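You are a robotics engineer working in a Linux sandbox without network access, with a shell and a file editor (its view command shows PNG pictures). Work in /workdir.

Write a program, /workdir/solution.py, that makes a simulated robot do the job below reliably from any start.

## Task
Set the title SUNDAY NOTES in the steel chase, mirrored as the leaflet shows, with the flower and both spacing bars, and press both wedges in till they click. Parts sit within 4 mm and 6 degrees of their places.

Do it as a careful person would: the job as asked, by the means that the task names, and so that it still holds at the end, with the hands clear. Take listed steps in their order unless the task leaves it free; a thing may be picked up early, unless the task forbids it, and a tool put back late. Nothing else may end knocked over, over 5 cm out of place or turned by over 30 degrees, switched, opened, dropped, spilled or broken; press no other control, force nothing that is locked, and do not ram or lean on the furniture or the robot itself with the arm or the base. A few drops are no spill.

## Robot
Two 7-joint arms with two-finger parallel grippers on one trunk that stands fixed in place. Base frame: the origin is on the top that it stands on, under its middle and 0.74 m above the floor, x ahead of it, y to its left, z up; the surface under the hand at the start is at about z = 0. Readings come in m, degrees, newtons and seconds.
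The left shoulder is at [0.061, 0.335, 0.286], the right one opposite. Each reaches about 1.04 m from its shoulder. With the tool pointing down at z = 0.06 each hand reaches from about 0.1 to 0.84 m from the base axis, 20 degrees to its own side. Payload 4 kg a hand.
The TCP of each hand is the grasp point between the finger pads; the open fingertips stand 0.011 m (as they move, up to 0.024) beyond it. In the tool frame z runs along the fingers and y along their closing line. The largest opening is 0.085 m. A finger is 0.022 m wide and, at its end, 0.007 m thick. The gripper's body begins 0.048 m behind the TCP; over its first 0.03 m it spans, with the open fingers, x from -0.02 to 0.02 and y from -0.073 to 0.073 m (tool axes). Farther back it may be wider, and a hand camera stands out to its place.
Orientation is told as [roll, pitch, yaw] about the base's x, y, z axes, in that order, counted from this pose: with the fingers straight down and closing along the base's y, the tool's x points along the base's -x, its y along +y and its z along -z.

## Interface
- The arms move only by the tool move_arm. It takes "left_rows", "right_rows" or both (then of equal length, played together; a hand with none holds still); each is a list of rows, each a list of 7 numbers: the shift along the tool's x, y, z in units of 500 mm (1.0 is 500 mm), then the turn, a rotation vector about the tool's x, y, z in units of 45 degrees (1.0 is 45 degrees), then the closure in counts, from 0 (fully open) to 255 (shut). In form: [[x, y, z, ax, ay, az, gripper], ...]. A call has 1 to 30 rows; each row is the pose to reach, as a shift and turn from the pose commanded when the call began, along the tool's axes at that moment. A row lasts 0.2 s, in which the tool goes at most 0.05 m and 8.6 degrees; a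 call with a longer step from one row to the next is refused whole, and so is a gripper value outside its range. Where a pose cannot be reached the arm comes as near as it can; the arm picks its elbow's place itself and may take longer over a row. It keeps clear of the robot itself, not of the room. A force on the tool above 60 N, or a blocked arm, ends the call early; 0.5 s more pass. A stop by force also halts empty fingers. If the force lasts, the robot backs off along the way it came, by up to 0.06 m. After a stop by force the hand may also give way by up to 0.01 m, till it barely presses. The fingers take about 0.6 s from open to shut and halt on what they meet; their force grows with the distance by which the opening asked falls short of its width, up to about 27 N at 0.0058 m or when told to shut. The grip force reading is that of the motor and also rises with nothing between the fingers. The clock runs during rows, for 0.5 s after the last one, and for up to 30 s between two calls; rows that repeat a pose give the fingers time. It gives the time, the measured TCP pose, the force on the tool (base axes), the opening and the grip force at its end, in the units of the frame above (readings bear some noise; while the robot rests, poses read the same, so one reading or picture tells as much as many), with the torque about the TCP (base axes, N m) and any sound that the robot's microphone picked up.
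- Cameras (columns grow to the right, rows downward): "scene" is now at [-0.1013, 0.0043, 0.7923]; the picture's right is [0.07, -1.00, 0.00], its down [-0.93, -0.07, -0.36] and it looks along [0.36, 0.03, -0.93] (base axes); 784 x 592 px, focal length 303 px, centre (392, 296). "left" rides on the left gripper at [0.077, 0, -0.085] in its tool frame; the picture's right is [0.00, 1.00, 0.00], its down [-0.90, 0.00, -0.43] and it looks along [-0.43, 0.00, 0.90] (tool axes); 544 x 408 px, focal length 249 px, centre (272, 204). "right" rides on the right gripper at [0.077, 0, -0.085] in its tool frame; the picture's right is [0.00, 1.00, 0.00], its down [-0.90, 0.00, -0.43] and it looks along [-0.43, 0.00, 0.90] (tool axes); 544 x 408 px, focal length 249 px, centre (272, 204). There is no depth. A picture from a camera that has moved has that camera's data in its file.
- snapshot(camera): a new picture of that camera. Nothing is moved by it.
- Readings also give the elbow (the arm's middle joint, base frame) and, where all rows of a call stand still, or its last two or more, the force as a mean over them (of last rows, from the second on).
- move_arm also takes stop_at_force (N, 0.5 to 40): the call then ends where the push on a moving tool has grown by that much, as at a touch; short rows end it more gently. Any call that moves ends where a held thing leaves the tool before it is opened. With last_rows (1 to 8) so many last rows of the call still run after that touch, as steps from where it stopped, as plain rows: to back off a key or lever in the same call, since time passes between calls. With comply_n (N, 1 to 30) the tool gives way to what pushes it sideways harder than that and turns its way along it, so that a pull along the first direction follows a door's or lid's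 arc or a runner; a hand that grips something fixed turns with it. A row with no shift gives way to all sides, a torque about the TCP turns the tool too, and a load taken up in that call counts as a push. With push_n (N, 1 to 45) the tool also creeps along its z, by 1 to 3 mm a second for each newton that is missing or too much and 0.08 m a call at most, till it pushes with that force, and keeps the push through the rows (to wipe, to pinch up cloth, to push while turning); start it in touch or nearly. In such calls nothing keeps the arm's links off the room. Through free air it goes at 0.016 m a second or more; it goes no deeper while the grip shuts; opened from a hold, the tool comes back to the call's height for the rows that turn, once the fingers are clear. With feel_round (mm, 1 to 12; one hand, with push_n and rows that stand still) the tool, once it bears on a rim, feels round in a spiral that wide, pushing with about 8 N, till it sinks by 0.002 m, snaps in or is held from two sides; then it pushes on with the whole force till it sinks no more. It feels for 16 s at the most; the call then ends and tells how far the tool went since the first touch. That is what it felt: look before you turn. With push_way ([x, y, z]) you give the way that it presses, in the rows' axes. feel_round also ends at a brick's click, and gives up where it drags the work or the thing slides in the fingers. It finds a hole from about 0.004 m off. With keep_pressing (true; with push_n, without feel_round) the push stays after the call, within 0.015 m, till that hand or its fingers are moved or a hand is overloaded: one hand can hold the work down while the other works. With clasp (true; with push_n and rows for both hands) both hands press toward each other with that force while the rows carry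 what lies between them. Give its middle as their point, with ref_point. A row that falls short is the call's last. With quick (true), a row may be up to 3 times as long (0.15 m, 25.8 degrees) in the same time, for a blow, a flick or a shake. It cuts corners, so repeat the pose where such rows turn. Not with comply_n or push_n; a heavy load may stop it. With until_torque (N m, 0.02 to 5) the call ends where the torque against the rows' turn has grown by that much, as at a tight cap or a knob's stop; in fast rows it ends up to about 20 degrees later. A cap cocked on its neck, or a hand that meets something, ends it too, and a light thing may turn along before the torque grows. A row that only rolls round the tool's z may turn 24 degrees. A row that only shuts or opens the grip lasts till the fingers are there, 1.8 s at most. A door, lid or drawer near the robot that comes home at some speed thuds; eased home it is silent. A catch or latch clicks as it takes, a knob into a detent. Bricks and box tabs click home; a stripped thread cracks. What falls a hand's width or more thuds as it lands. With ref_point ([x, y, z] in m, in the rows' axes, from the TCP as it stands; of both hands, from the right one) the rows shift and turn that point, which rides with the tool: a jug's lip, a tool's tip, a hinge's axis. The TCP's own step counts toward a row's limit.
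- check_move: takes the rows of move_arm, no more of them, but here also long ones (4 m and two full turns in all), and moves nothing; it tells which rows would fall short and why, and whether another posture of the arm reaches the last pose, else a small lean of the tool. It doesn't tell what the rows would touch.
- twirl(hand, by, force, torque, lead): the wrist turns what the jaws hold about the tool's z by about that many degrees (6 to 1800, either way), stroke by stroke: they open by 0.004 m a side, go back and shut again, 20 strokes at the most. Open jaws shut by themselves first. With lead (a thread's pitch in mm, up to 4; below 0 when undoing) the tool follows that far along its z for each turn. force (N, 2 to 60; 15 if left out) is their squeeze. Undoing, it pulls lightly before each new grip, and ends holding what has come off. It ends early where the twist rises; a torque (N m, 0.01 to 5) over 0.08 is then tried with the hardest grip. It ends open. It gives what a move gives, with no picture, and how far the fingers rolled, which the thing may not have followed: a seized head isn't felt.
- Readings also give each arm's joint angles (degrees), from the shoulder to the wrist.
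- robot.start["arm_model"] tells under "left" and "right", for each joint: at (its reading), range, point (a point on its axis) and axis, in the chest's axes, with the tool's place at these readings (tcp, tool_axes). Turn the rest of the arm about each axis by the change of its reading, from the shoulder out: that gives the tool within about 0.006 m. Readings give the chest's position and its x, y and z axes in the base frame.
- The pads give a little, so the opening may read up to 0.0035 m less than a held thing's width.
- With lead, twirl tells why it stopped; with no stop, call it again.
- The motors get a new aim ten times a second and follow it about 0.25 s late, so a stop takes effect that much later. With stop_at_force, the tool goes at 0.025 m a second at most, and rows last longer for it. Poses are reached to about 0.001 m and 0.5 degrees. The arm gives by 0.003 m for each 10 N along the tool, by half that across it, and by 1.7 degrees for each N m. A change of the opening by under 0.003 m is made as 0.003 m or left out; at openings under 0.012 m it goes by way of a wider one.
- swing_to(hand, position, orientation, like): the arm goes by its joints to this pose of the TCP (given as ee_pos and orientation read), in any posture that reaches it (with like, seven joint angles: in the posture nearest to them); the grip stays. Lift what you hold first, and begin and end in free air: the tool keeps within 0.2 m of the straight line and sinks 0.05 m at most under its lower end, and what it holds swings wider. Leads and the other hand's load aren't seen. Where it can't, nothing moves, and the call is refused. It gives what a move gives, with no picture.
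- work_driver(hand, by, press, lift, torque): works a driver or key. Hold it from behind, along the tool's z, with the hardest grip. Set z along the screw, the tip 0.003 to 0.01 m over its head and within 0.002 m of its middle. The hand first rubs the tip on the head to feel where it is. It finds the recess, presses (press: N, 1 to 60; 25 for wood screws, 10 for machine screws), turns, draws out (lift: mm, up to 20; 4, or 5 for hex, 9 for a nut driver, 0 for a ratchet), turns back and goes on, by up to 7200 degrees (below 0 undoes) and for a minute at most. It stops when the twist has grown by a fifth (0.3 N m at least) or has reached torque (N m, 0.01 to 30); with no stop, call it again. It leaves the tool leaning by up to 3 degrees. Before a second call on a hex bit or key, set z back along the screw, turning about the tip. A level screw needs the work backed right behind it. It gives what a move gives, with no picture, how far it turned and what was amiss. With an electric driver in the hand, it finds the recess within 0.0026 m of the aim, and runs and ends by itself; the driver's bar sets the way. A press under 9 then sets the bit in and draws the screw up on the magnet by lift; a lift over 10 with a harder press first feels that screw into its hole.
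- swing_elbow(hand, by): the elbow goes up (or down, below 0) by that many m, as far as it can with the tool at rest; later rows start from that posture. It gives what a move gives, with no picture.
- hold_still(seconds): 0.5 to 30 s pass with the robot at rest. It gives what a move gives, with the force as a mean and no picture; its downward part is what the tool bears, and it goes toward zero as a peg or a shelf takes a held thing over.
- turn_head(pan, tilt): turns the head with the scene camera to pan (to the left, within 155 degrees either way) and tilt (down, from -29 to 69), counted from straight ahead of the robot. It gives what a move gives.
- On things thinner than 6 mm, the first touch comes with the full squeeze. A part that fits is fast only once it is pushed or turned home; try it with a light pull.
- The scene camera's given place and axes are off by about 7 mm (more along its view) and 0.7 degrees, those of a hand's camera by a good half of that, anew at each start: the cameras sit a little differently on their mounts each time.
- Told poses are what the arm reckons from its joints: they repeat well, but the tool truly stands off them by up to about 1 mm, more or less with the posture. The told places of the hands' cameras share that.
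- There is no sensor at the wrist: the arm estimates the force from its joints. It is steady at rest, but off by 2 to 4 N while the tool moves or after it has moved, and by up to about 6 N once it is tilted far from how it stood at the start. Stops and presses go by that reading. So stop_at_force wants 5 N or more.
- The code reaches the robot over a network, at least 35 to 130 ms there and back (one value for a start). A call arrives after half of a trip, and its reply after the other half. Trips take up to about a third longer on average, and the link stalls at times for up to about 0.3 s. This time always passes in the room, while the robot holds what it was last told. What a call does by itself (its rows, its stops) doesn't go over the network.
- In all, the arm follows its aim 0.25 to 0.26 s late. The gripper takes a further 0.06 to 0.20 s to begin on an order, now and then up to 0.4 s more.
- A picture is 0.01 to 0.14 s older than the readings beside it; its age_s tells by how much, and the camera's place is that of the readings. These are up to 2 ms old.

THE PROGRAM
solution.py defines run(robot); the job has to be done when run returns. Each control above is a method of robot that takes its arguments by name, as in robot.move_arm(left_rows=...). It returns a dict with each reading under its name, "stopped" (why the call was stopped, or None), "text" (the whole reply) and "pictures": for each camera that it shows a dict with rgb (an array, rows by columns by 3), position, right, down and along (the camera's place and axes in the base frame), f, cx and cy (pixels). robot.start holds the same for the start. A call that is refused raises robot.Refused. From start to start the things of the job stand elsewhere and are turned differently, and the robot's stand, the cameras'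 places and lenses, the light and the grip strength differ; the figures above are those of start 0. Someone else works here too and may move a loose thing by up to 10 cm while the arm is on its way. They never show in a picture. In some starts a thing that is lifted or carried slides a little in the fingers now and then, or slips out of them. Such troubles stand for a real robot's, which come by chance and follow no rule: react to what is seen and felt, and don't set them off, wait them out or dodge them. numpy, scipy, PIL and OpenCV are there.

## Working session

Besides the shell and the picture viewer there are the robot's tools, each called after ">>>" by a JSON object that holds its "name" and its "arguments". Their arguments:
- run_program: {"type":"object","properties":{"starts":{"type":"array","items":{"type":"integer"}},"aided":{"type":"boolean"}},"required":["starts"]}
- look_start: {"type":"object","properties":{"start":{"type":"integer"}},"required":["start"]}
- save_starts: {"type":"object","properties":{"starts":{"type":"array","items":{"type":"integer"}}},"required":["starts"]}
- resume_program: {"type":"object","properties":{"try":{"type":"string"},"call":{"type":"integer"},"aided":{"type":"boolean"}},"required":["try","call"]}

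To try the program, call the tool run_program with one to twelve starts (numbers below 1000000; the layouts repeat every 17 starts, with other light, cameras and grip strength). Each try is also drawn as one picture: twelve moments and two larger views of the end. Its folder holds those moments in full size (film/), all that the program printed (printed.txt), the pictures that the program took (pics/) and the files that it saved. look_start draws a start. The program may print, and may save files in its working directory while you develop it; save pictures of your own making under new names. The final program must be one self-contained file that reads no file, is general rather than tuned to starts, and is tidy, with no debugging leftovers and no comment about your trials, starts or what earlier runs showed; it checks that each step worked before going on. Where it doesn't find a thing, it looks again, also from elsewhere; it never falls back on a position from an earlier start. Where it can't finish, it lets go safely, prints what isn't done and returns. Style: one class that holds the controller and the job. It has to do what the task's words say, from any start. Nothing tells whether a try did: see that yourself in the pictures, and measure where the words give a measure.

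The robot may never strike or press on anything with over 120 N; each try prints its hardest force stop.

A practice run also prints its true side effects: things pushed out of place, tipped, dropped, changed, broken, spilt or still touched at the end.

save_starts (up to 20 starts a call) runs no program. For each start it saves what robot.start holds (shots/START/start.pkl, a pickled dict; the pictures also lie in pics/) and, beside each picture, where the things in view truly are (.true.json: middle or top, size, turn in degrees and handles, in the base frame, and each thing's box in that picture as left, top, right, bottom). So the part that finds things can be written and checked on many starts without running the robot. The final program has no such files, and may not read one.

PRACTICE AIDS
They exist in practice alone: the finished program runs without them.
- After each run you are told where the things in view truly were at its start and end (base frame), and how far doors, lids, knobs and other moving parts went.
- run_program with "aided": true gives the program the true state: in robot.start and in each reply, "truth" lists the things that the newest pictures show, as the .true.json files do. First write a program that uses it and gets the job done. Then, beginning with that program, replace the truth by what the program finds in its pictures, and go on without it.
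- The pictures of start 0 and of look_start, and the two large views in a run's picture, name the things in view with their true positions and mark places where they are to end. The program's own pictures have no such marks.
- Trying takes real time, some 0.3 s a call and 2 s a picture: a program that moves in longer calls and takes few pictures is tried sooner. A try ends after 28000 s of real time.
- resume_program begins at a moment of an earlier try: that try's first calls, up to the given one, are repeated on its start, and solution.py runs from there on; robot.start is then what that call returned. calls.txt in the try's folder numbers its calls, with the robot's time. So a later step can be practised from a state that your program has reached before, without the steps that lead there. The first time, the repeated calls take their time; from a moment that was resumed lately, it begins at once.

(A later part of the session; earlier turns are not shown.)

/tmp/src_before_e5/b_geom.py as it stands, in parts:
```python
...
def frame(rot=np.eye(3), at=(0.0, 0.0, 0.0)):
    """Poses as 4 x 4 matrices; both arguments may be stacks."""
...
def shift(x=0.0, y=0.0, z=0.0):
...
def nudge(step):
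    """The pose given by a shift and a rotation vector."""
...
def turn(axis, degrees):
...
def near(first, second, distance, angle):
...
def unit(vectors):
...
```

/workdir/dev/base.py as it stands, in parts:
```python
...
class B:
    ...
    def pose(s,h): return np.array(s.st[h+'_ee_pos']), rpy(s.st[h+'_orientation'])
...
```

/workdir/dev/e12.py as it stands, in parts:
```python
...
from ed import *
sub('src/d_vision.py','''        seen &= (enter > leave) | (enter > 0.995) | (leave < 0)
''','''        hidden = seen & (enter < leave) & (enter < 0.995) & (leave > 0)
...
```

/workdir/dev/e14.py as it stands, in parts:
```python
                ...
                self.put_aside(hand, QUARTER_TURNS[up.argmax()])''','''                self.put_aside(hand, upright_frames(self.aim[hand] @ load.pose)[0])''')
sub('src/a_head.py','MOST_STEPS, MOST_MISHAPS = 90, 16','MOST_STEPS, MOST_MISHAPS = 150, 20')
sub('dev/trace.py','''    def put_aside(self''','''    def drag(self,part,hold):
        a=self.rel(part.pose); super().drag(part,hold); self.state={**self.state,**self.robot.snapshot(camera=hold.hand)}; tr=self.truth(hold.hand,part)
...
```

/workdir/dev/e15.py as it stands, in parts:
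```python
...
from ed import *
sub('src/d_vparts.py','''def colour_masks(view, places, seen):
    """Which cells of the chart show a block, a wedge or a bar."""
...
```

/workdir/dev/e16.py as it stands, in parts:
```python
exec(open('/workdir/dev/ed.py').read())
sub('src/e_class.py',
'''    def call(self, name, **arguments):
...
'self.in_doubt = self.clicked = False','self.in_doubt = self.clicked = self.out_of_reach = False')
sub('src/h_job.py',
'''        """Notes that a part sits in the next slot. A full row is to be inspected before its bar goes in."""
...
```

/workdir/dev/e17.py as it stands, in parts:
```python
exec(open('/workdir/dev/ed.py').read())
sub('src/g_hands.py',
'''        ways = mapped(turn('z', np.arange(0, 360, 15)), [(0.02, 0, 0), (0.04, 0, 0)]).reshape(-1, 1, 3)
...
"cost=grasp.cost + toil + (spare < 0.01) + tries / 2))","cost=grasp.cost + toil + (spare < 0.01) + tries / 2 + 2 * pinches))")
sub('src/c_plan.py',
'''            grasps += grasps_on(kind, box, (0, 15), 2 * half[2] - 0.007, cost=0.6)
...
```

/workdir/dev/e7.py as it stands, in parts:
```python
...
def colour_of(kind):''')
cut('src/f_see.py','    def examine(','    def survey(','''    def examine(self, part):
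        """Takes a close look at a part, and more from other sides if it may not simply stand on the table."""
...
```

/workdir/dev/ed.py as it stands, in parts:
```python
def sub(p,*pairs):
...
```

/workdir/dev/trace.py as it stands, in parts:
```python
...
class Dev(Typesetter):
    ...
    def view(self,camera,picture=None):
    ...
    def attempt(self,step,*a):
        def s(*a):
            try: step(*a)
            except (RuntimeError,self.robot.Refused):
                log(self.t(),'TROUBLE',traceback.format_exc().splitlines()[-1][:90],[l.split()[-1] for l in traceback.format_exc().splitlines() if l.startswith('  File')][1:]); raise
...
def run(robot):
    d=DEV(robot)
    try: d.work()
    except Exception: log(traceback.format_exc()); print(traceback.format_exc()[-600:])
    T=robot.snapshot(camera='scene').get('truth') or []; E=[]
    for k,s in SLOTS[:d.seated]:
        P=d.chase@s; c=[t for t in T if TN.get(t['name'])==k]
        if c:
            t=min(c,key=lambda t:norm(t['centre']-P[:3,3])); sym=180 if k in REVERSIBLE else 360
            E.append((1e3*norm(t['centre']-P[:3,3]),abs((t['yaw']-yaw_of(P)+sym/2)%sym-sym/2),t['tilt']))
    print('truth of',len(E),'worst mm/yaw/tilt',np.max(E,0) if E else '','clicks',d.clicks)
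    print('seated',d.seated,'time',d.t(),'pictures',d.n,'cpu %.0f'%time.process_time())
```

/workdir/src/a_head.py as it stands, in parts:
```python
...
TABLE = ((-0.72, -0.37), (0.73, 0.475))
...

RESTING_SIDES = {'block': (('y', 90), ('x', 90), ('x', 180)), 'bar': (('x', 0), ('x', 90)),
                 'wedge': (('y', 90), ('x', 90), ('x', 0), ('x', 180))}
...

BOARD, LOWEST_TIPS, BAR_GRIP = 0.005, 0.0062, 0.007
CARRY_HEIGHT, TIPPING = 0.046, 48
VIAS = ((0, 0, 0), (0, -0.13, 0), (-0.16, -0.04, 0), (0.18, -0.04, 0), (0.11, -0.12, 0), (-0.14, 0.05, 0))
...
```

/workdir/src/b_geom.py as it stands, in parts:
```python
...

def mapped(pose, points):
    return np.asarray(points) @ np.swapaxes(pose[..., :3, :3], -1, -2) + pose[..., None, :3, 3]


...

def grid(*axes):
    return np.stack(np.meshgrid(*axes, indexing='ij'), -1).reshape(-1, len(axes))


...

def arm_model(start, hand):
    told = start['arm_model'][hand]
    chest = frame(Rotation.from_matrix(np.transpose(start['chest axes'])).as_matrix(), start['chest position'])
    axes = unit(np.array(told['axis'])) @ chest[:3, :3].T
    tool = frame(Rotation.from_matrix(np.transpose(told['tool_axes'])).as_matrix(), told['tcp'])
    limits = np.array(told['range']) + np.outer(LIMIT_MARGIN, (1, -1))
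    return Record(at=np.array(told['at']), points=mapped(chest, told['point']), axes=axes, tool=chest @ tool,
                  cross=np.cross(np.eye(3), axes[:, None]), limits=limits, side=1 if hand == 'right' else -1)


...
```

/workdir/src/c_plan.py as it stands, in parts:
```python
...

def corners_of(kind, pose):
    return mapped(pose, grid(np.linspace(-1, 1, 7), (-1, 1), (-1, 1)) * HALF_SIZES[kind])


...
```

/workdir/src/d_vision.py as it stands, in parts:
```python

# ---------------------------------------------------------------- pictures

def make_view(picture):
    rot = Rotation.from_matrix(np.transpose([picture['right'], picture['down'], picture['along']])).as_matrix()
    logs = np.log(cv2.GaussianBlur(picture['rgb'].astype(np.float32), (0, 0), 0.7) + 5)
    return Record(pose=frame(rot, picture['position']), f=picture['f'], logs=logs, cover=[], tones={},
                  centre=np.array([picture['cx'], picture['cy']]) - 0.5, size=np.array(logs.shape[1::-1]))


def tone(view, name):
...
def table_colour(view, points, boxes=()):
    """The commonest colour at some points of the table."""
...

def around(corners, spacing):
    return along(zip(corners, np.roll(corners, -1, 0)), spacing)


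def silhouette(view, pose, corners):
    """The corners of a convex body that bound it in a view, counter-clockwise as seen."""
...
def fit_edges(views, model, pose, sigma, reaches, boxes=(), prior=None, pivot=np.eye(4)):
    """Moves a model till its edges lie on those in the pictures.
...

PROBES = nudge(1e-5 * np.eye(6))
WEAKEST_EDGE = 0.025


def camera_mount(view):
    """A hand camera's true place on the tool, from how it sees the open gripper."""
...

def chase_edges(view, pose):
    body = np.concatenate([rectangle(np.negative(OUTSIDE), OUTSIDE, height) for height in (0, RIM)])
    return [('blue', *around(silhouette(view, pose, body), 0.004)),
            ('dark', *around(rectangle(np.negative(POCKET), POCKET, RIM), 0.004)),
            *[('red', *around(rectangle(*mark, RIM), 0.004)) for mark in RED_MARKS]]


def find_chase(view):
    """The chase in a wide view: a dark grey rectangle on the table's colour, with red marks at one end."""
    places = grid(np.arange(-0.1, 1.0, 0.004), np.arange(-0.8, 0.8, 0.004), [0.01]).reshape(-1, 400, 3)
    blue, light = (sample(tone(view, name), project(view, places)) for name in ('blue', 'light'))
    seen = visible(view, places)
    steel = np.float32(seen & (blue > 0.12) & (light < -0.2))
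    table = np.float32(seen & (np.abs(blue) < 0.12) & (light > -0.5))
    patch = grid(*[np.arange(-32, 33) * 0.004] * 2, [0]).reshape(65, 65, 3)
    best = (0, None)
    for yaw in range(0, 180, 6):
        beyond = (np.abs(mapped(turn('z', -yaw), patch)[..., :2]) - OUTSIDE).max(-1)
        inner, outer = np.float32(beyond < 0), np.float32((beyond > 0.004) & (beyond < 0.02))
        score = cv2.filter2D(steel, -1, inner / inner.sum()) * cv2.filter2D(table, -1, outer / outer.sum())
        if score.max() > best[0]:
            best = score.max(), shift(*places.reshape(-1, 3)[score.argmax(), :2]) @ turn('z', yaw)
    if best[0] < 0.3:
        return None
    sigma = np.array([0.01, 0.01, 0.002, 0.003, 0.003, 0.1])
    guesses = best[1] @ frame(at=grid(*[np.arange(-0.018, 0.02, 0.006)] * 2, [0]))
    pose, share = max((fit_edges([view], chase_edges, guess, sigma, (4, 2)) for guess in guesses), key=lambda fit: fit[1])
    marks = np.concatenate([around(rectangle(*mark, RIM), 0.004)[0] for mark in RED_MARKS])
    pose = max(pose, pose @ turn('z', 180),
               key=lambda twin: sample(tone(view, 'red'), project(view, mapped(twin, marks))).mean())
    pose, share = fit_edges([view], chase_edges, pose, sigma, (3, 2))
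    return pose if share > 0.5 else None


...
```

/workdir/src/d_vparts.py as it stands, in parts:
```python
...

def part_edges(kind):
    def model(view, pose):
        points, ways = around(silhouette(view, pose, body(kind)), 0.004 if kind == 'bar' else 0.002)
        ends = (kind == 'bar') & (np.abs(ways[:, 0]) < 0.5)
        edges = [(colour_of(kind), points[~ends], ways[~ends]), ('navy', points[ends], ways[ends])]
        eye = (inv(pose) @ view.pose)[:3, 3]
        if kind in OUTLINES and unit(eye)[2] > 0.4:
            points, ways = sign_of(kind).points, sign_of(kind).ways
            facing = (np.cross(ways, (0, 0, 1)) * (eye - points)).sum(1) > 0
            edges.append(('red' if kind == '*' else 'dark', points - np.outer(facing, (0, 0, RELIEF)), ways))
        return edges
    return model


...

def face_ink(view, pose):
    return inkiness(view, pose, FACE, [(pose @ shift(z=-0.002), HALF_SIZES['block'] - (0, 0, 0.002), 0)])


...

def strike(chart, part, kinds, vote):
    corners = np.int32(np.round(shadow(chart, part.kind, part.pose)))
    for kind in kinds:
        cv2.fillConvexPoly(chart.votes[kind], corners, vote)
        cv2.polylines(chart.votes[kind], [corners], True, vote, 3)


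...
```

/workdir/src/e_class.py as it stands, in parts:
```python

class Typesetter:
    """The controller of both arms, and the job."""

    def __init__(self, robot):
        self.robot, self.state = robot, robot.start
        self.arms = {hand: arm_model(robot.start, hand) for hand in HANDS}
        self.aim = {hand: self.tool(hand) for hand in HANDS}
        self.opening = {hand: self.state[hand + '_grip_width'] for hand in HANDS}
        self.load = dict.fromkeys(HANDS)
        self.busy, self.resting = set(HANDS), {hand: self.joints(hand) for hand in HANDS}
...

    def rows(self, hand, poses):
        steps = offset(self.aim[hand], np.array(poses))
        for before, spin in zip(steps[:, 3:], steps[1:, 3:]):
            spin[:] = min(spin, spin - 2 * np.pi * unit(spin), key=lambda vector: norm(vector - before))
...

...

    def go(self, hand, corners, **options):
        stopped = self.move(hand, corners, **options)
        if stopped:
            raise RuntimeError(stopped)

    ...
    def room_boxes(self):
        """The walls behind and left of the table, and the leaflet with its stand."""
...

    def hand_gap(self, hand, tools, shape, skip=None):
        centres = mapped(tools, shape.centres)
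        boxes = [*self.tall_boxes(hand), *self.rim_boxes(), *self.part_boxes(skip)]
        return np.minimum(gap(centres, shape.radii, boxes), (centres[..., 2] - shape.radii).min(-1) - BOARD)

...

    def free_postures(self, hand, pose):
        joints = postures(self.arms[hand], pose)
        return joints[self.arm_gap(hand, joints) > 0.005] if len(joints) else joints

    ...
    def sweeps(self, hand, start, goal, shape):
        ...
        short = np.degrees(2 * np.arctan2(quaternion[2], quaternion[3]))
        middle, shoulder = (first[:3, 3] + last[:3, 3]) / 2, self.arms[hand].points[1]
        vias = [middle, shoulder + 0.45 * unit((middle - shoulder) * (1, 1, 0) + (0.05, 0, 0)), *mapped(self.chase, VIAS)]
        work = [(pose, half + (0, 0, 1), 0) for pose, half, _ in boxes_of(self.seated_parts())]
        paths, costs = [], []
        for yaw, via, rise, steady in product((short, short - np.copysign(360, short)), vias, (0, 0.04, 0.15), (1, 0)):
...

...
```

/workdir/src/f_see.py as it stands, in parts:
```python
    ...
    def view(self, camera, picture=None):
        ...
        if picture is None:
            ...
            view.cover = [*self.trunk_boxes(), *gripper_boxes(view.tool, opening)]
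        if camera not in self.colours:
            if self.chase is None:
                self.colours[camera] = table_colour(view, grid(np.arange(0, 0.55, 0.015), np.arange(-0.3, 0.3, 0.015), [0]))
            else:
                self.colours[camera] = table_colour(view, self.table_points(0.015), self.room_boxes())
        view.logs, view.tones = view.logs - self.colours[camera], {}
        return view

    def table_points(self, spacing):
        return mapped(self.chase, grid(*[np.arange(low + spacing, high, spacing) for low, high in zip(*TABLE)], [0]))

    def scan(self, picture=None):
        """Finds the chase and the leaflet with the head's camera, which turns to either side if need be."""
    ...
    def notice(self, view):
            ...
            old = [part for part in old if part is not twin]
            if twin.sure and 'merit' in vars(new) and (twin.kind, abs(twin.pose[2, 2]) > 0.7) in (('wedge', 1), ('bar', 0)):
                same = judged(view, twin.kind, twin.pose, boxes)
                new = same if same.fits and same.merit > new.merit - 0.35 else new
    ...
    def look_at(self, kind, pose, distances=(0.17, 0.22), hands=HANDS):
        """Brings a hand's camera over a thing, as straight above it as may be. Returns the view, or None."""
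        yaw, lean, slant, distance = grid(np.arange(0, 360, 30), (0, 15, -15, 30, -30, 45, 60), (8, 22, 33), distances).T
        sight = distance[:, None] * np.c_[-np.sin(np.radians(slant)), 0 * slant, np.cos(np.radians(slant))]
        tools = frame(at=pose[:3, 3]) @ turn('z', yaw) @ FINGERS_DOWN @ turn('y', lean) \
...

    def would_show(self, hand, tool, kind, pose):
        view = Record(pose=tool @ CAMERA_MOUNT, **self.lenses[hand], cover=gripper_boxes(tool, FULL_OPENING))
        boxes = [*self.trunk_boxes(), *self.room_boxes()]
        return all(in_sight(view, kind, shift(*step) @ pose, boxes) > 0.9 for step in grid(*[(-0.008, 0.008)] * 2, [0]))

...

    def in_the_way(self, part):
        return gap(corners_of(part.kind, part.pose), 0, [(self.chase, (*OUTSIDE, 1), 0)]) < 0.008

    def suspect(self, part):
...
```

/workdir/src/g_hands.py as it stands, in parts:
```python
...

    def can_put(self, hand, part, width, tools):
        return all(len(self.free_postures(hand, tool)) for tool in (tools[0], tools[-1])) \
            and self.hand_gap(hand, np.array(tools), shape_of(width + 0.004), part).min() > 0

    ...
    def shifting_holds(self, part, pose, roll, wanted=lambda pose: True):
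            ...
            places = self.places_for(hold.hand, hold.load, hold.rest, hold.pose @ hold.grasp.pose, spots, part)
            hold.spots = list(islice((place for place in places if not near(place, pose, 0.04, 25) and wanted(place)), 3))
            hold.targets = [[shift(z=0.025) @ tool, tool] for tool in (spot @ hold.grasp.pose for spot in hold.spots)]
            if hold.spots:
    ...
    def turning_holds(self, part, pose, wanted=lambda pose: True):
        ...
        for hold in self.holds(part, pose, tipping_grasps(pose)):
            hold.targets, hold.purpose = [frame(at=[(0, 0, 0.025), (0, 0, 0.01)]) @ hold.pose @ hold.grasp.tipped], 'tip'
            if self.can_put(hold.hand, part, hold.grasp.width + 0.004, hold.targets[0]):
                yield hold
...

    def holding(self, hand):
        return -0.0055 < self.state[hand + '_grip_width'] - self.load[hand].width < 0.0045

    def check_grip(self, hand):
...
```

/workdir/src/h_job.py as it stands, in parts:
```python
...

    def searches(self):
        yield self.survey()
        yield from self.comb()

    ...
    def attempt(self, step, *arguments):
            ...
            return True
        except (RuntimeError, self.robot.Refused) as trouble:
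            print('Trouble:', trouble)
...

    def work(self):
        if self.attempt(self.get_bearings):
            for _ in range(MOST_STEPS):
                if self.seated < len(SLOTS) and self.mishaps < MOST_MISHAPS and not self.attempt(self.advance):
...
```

```bash
cd /workdir && cat > dev/e18.py <<'EOF'
exec(open('/workdir/dev/ed.py').read())
sub('src/d_vision.py',
'''    pose, share = max((fit_edges([view], chase_edges, guess, sigma, (4, 2)) for guess in guesses), key=lambda fit: fit[1])
''','''    pose = max((fit_edges([view], chase_edges, guess, sigma, (4, 2)) for guess in guesses), key=lambda fit: fit[1])[0]
''',
'''PROBES = nudge(1e-5 * np.eye(6))
WEAKEST_EDGE = 0.025


''','',
'''- pictures

def make_view(picture):
''','''- pictures

PROBES = nudge(1e-5 * np.eye(6))
WEAKEST_EDGE = 0.025


def make_view(picture):
    """A picture as logarithms of its colours, with its camera's pose and lens."""
''',
'''def around(corners, spacing):
''','''def around(corners, spacing):
    """Points and directions along a closed polygon."""
''',
'''def chase_edges(view, pose):
    body = np''','''def chase_edges(view, pose):
    """The chase as a model for fit_edges."""
    outer = np''',
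"silhouette(view, pose, body), 0.004)","silhouette(view, pose, outer), 0.004)")
sub('src/d_vparts.py',
'''        if scores.max() - scores[index] <= 0.4 * abs(scores.max()) \\
                and not any(near(pose, twin, np.inf, 45) for pose in chosen for twin in turn('z', [0, 180]) @ poses[index]):
''','''        known = any(near(pose, twin, np.inf, 45) for pose in chosen for twin in turn('z', [0, 180]) @ poses[index])
        if scores.max() - scores[index] <= 0.4 * abs(scores.max()) and not known:
''',
'''def part_edges(kind):
''','''def part_edges(kind):
    """A part as a model for fit_edges: its outline, and its sign if that faces the camera."""
''',
'''def face_ink(view, pose):
''','''def face_ink(view, pose):
    """How much the side of a block that is taken for its face looks like it."""
''',
'''def strike(chart, part, kinds, vote):
''','''def strike(chart, part, kinds, vote):
    """Sets the votes of the cells that a part covers."""
''')
sub('src/e_class.py',
'''class Typesetter:
    """The controller of both arms, and the job."""
''','''# ---------------------------------------------------------------- controller and job

class Typesetter:
    """The controller of both arms, and the job.

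    One arm works at a time while the other is parked. `parts` lists the loose parts as last seen, and `seated` counts
    the slots that are filled. A step that goes wrong raises a RuntimeError, and the work goes on from what is seen.
    """
''',
'''        middle, shoulder = (first[:3, 3] + last[:3, 3]) / 2, self.arms[hand].points[1]
        vias = [middle, shoulder + 0.45 * unit((middle - shoulder) * (1, 1, 0) + (0.05, 0, 0)), *mapped(self.chase, VIAS)]
''','''        middle, shoulder = (first[:3, 3] + last[:3, 3]) / 2, self.arms[hand].points[1]
        outward = unit((middle - shoulder) * (1, 1, 0) + (0.05, 0, 0))
        vias = [middle, shoulder + 0.45 * outward, *mapped(self.chase, VIAS)]
''',
'''    def rows(self, hand, poses):
''','''    def rows(self, hand, poses):
        """The rows of move_arm that lead through some poses, with the present opening."""
''',
'''    def go(self, hand, corners, **options):
''','''    def go(self, hand, corners, **options):
        """A move that has to arrive."""
''',
'''    def hand_gap(self, hand, tools, shape, skip=None):
''','''    def hand_gap(self, hand, tools, shape, skip=None):
        """The room around a hand of some shape at some poses, not counting the part `skip`."""
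''',
'''    def free_postures(self, hand, pose):
''','''    def free_postures(self, hand, pose):
        """The postures for a tool pose in which the arm touches nothing."""
''')
sub('src/f_see.py',
'''        if camera not in self.colours:
            if self.chase is None:
                self.colours[camera] = table_colour(view, grid(np.arange(0, 0.55, 0.015), np.arange(-0.3, 0.3, 0.015), [0]))
            else:
                self.colours[camera] = table_colour(view, self.table_points(0.015), self.room_boxes())
        view.logs, view.tones = view.logs - self.colours[camera], {}
        return view

    def table_points(self, spacing):
        return mapped(self.chase, grid(*[np.arange(low + spacing, high, spacing) for low, high in zip(*TABLE)], [0]))
''','''        if camera not in self.colours:
            self.colours[camera] = table_colour(view, *self.table_points())
        view.logs, view.tones = view.logs - self.colours[camera], {}
        return view

    def table_points(self, spacing=0.015):
        """Points on the table and what may hide them; till the chase is found, points right before the robot."""
        if self.chase is None:
            return grid(np.arange(0, 0.55, spacing), np.arange(-0.3, 0.3, spacing), [0]), []
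        axes = [np.arange(low + spacing, high, spacing) for low, high in zip(*TABLE)]
        return mapped(self.chase, grid(*axes, [0])), self.room_boxes()
''',
'''            if twin.sure and 'merit' in vars(new) and (twin.kind, abs(twin.pose[2, 2]) > 0.7) in (('wedge', 1), ('bar', 0)):
''','''            hard_to_tell = twin.kind == ('wedge' if abs(twin.pose[2, 2]) > 0.7 else 'bar')
            if twin.sure and hard_to_tell and 'merit' in vars(new):
''',
'''        yaw, lean, slant, distance = grid(np.arange(0, 360, 30), (0, 15, -15, 30, -30, 45, 60), (8, 22, 33), distances).T
''','''        yaw, lean, slant, distance = grid(range(0, 360, 30), (0, 15, -15, 30, -30, 45, 60), (8, 22, 33), distances).T
''',
'''    def would_show(self, hand, tool, kind, pose):
''','''    def would_show(self, hand, tool, kind, pose):
        """Whether a hand's camera would show all of a thing from a tool pose."""
''',
'''    def in_the_way(self, part):
''','''    def in_the_way(self, part):
        """Whether a loose part lies in or on the chase, or right beside it."""
''')
sub('src/g_hands.py',
'''            hold.spots = list(islice((place for place in places if not near(place, pose, 0.04, 25) and wanted(place)), 3))
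''','''            places = (place for place in places if not near(place, pose, 0.04, 25) and wanted(place))
            hold.spots = list(islice(places, 3))
''',
'''            hold.targets, hold.purpose = [frame(at=[(0, 0, 0.025), (0, 0, 0.01)]) @ hold.pose @ hold.grasp.tipped], 'tip'
''','''            tool, hold.purpose = hold.pose @ hold.grasp.tipped, 'tip'
            hold.targets = [[shift(z=0.025) @ tool, shift(z=0.01) @ tool]]
''',
'''    def can_put(self, hand, part, width, tools):
''','''    def can_put(self, hand, part, width, tools):
        """Whether a hand reaches some poses and has room there to let go of a part."""
''',
'''    def holding(self, hand):
''','''    def holding(self, hand):
        """Whether the opening agrees with the load's width."""
''')
sub('src/h_job.py',
'''    def searches(self):
''','''    def searches(self):
        """Ever wider searches for parts, one look at a time."""
''',
'''    def work(self):
''','''    def work(self):
        """Does the job, parks both arms and prints what has come of it."""
''',
"except (RuntimeError, self.robot.Refused) as trouble:","except (RuntimeError, ValueError, IndexError, cv2.error, self.robot.Refused) as trouble:")
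sub('src/b_geom.py',
'''def mapped(pose, points):
''','''def mapped(pose, points):
    """Points given in a pose's frame, in the frame around it."""
''',
'''def grid(*axes):
''','''def grid(*axes):
    """All combinations of the values along some axes, as rows."""
''',
'''def arm_model(start, hand):
''','''def arm_model(start, hand):
    """An arm's joints in the base frame, from what the robot tells of them."""
''')
sub('src/c_plan.py',
'''def corners_of(kind, pose):
''','''def corners_of(kind, pose):
    """The corners of seven cross-sections of a part."""
''')
sub('src/a_head.py',
'''RESTING_SIDES =''','''# The turns from standing face up to the ways in which a part whose sign does not show may rest.
RESTING_SIDES =''',
'''BOARD, LOWEST_TIPS''','''# Handling.
BOARD, LOWEST_TIPS''')
sub('dev/trace.py',"except (RuntimeError,self.robot.Refused):","except Exception:")
EOF
python dev/e18.py && awk 'length>120 {print FILENAME":"FNR": "$0}' src/*.py; grep -n "table_points" -r src dev/*.py | cut -c1-120; python dev/build.py dev/trace.py; cat dev/mockall.sh; timeout 500 bash dev/mockall.sh 0 4 2>&1 | tail -5
```

```text
src/f_see.py:24:            self.colours[camera] = table_colour(view, *self.table_points())
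src/f_see.py:28:    def table_points(self, spacing=0.015):
dev/e18.py:89:                self.colours[camera] = table_colour(view, self.table_points(0.015), self.room_boxes())
dev/e18.py:93:    def table_points(self, spacing):
dev/e18.py:96:            self.colours[camera] = table_colour(view, *self.table_points())
dev/e18.py:100:    def table_points(self, spacing=0.015):
2134 lines
#!/bin/bash
printf '%s\n' "$@" | OMP_NUM_THREADS=1 OPENBLAS_NUM_THREADS=1 xargs -P 2 -I{} sh -c 'timeout ${T:-200} python /workdir/dev/mock2.py {} || echo start {} TIMEOUT'
start 0 seated 16 sim 567 s, 428 calls, 92 pics, cpu 40 s 2 hands; aside 5 swings 6 loaded 0 trouble 0 
start 4 seated 16 sim 573 s, 438 calls, 93 pics, cpu 44 s 2 hands; aside 7 swings 5 loaded 0 trouble 0 
```

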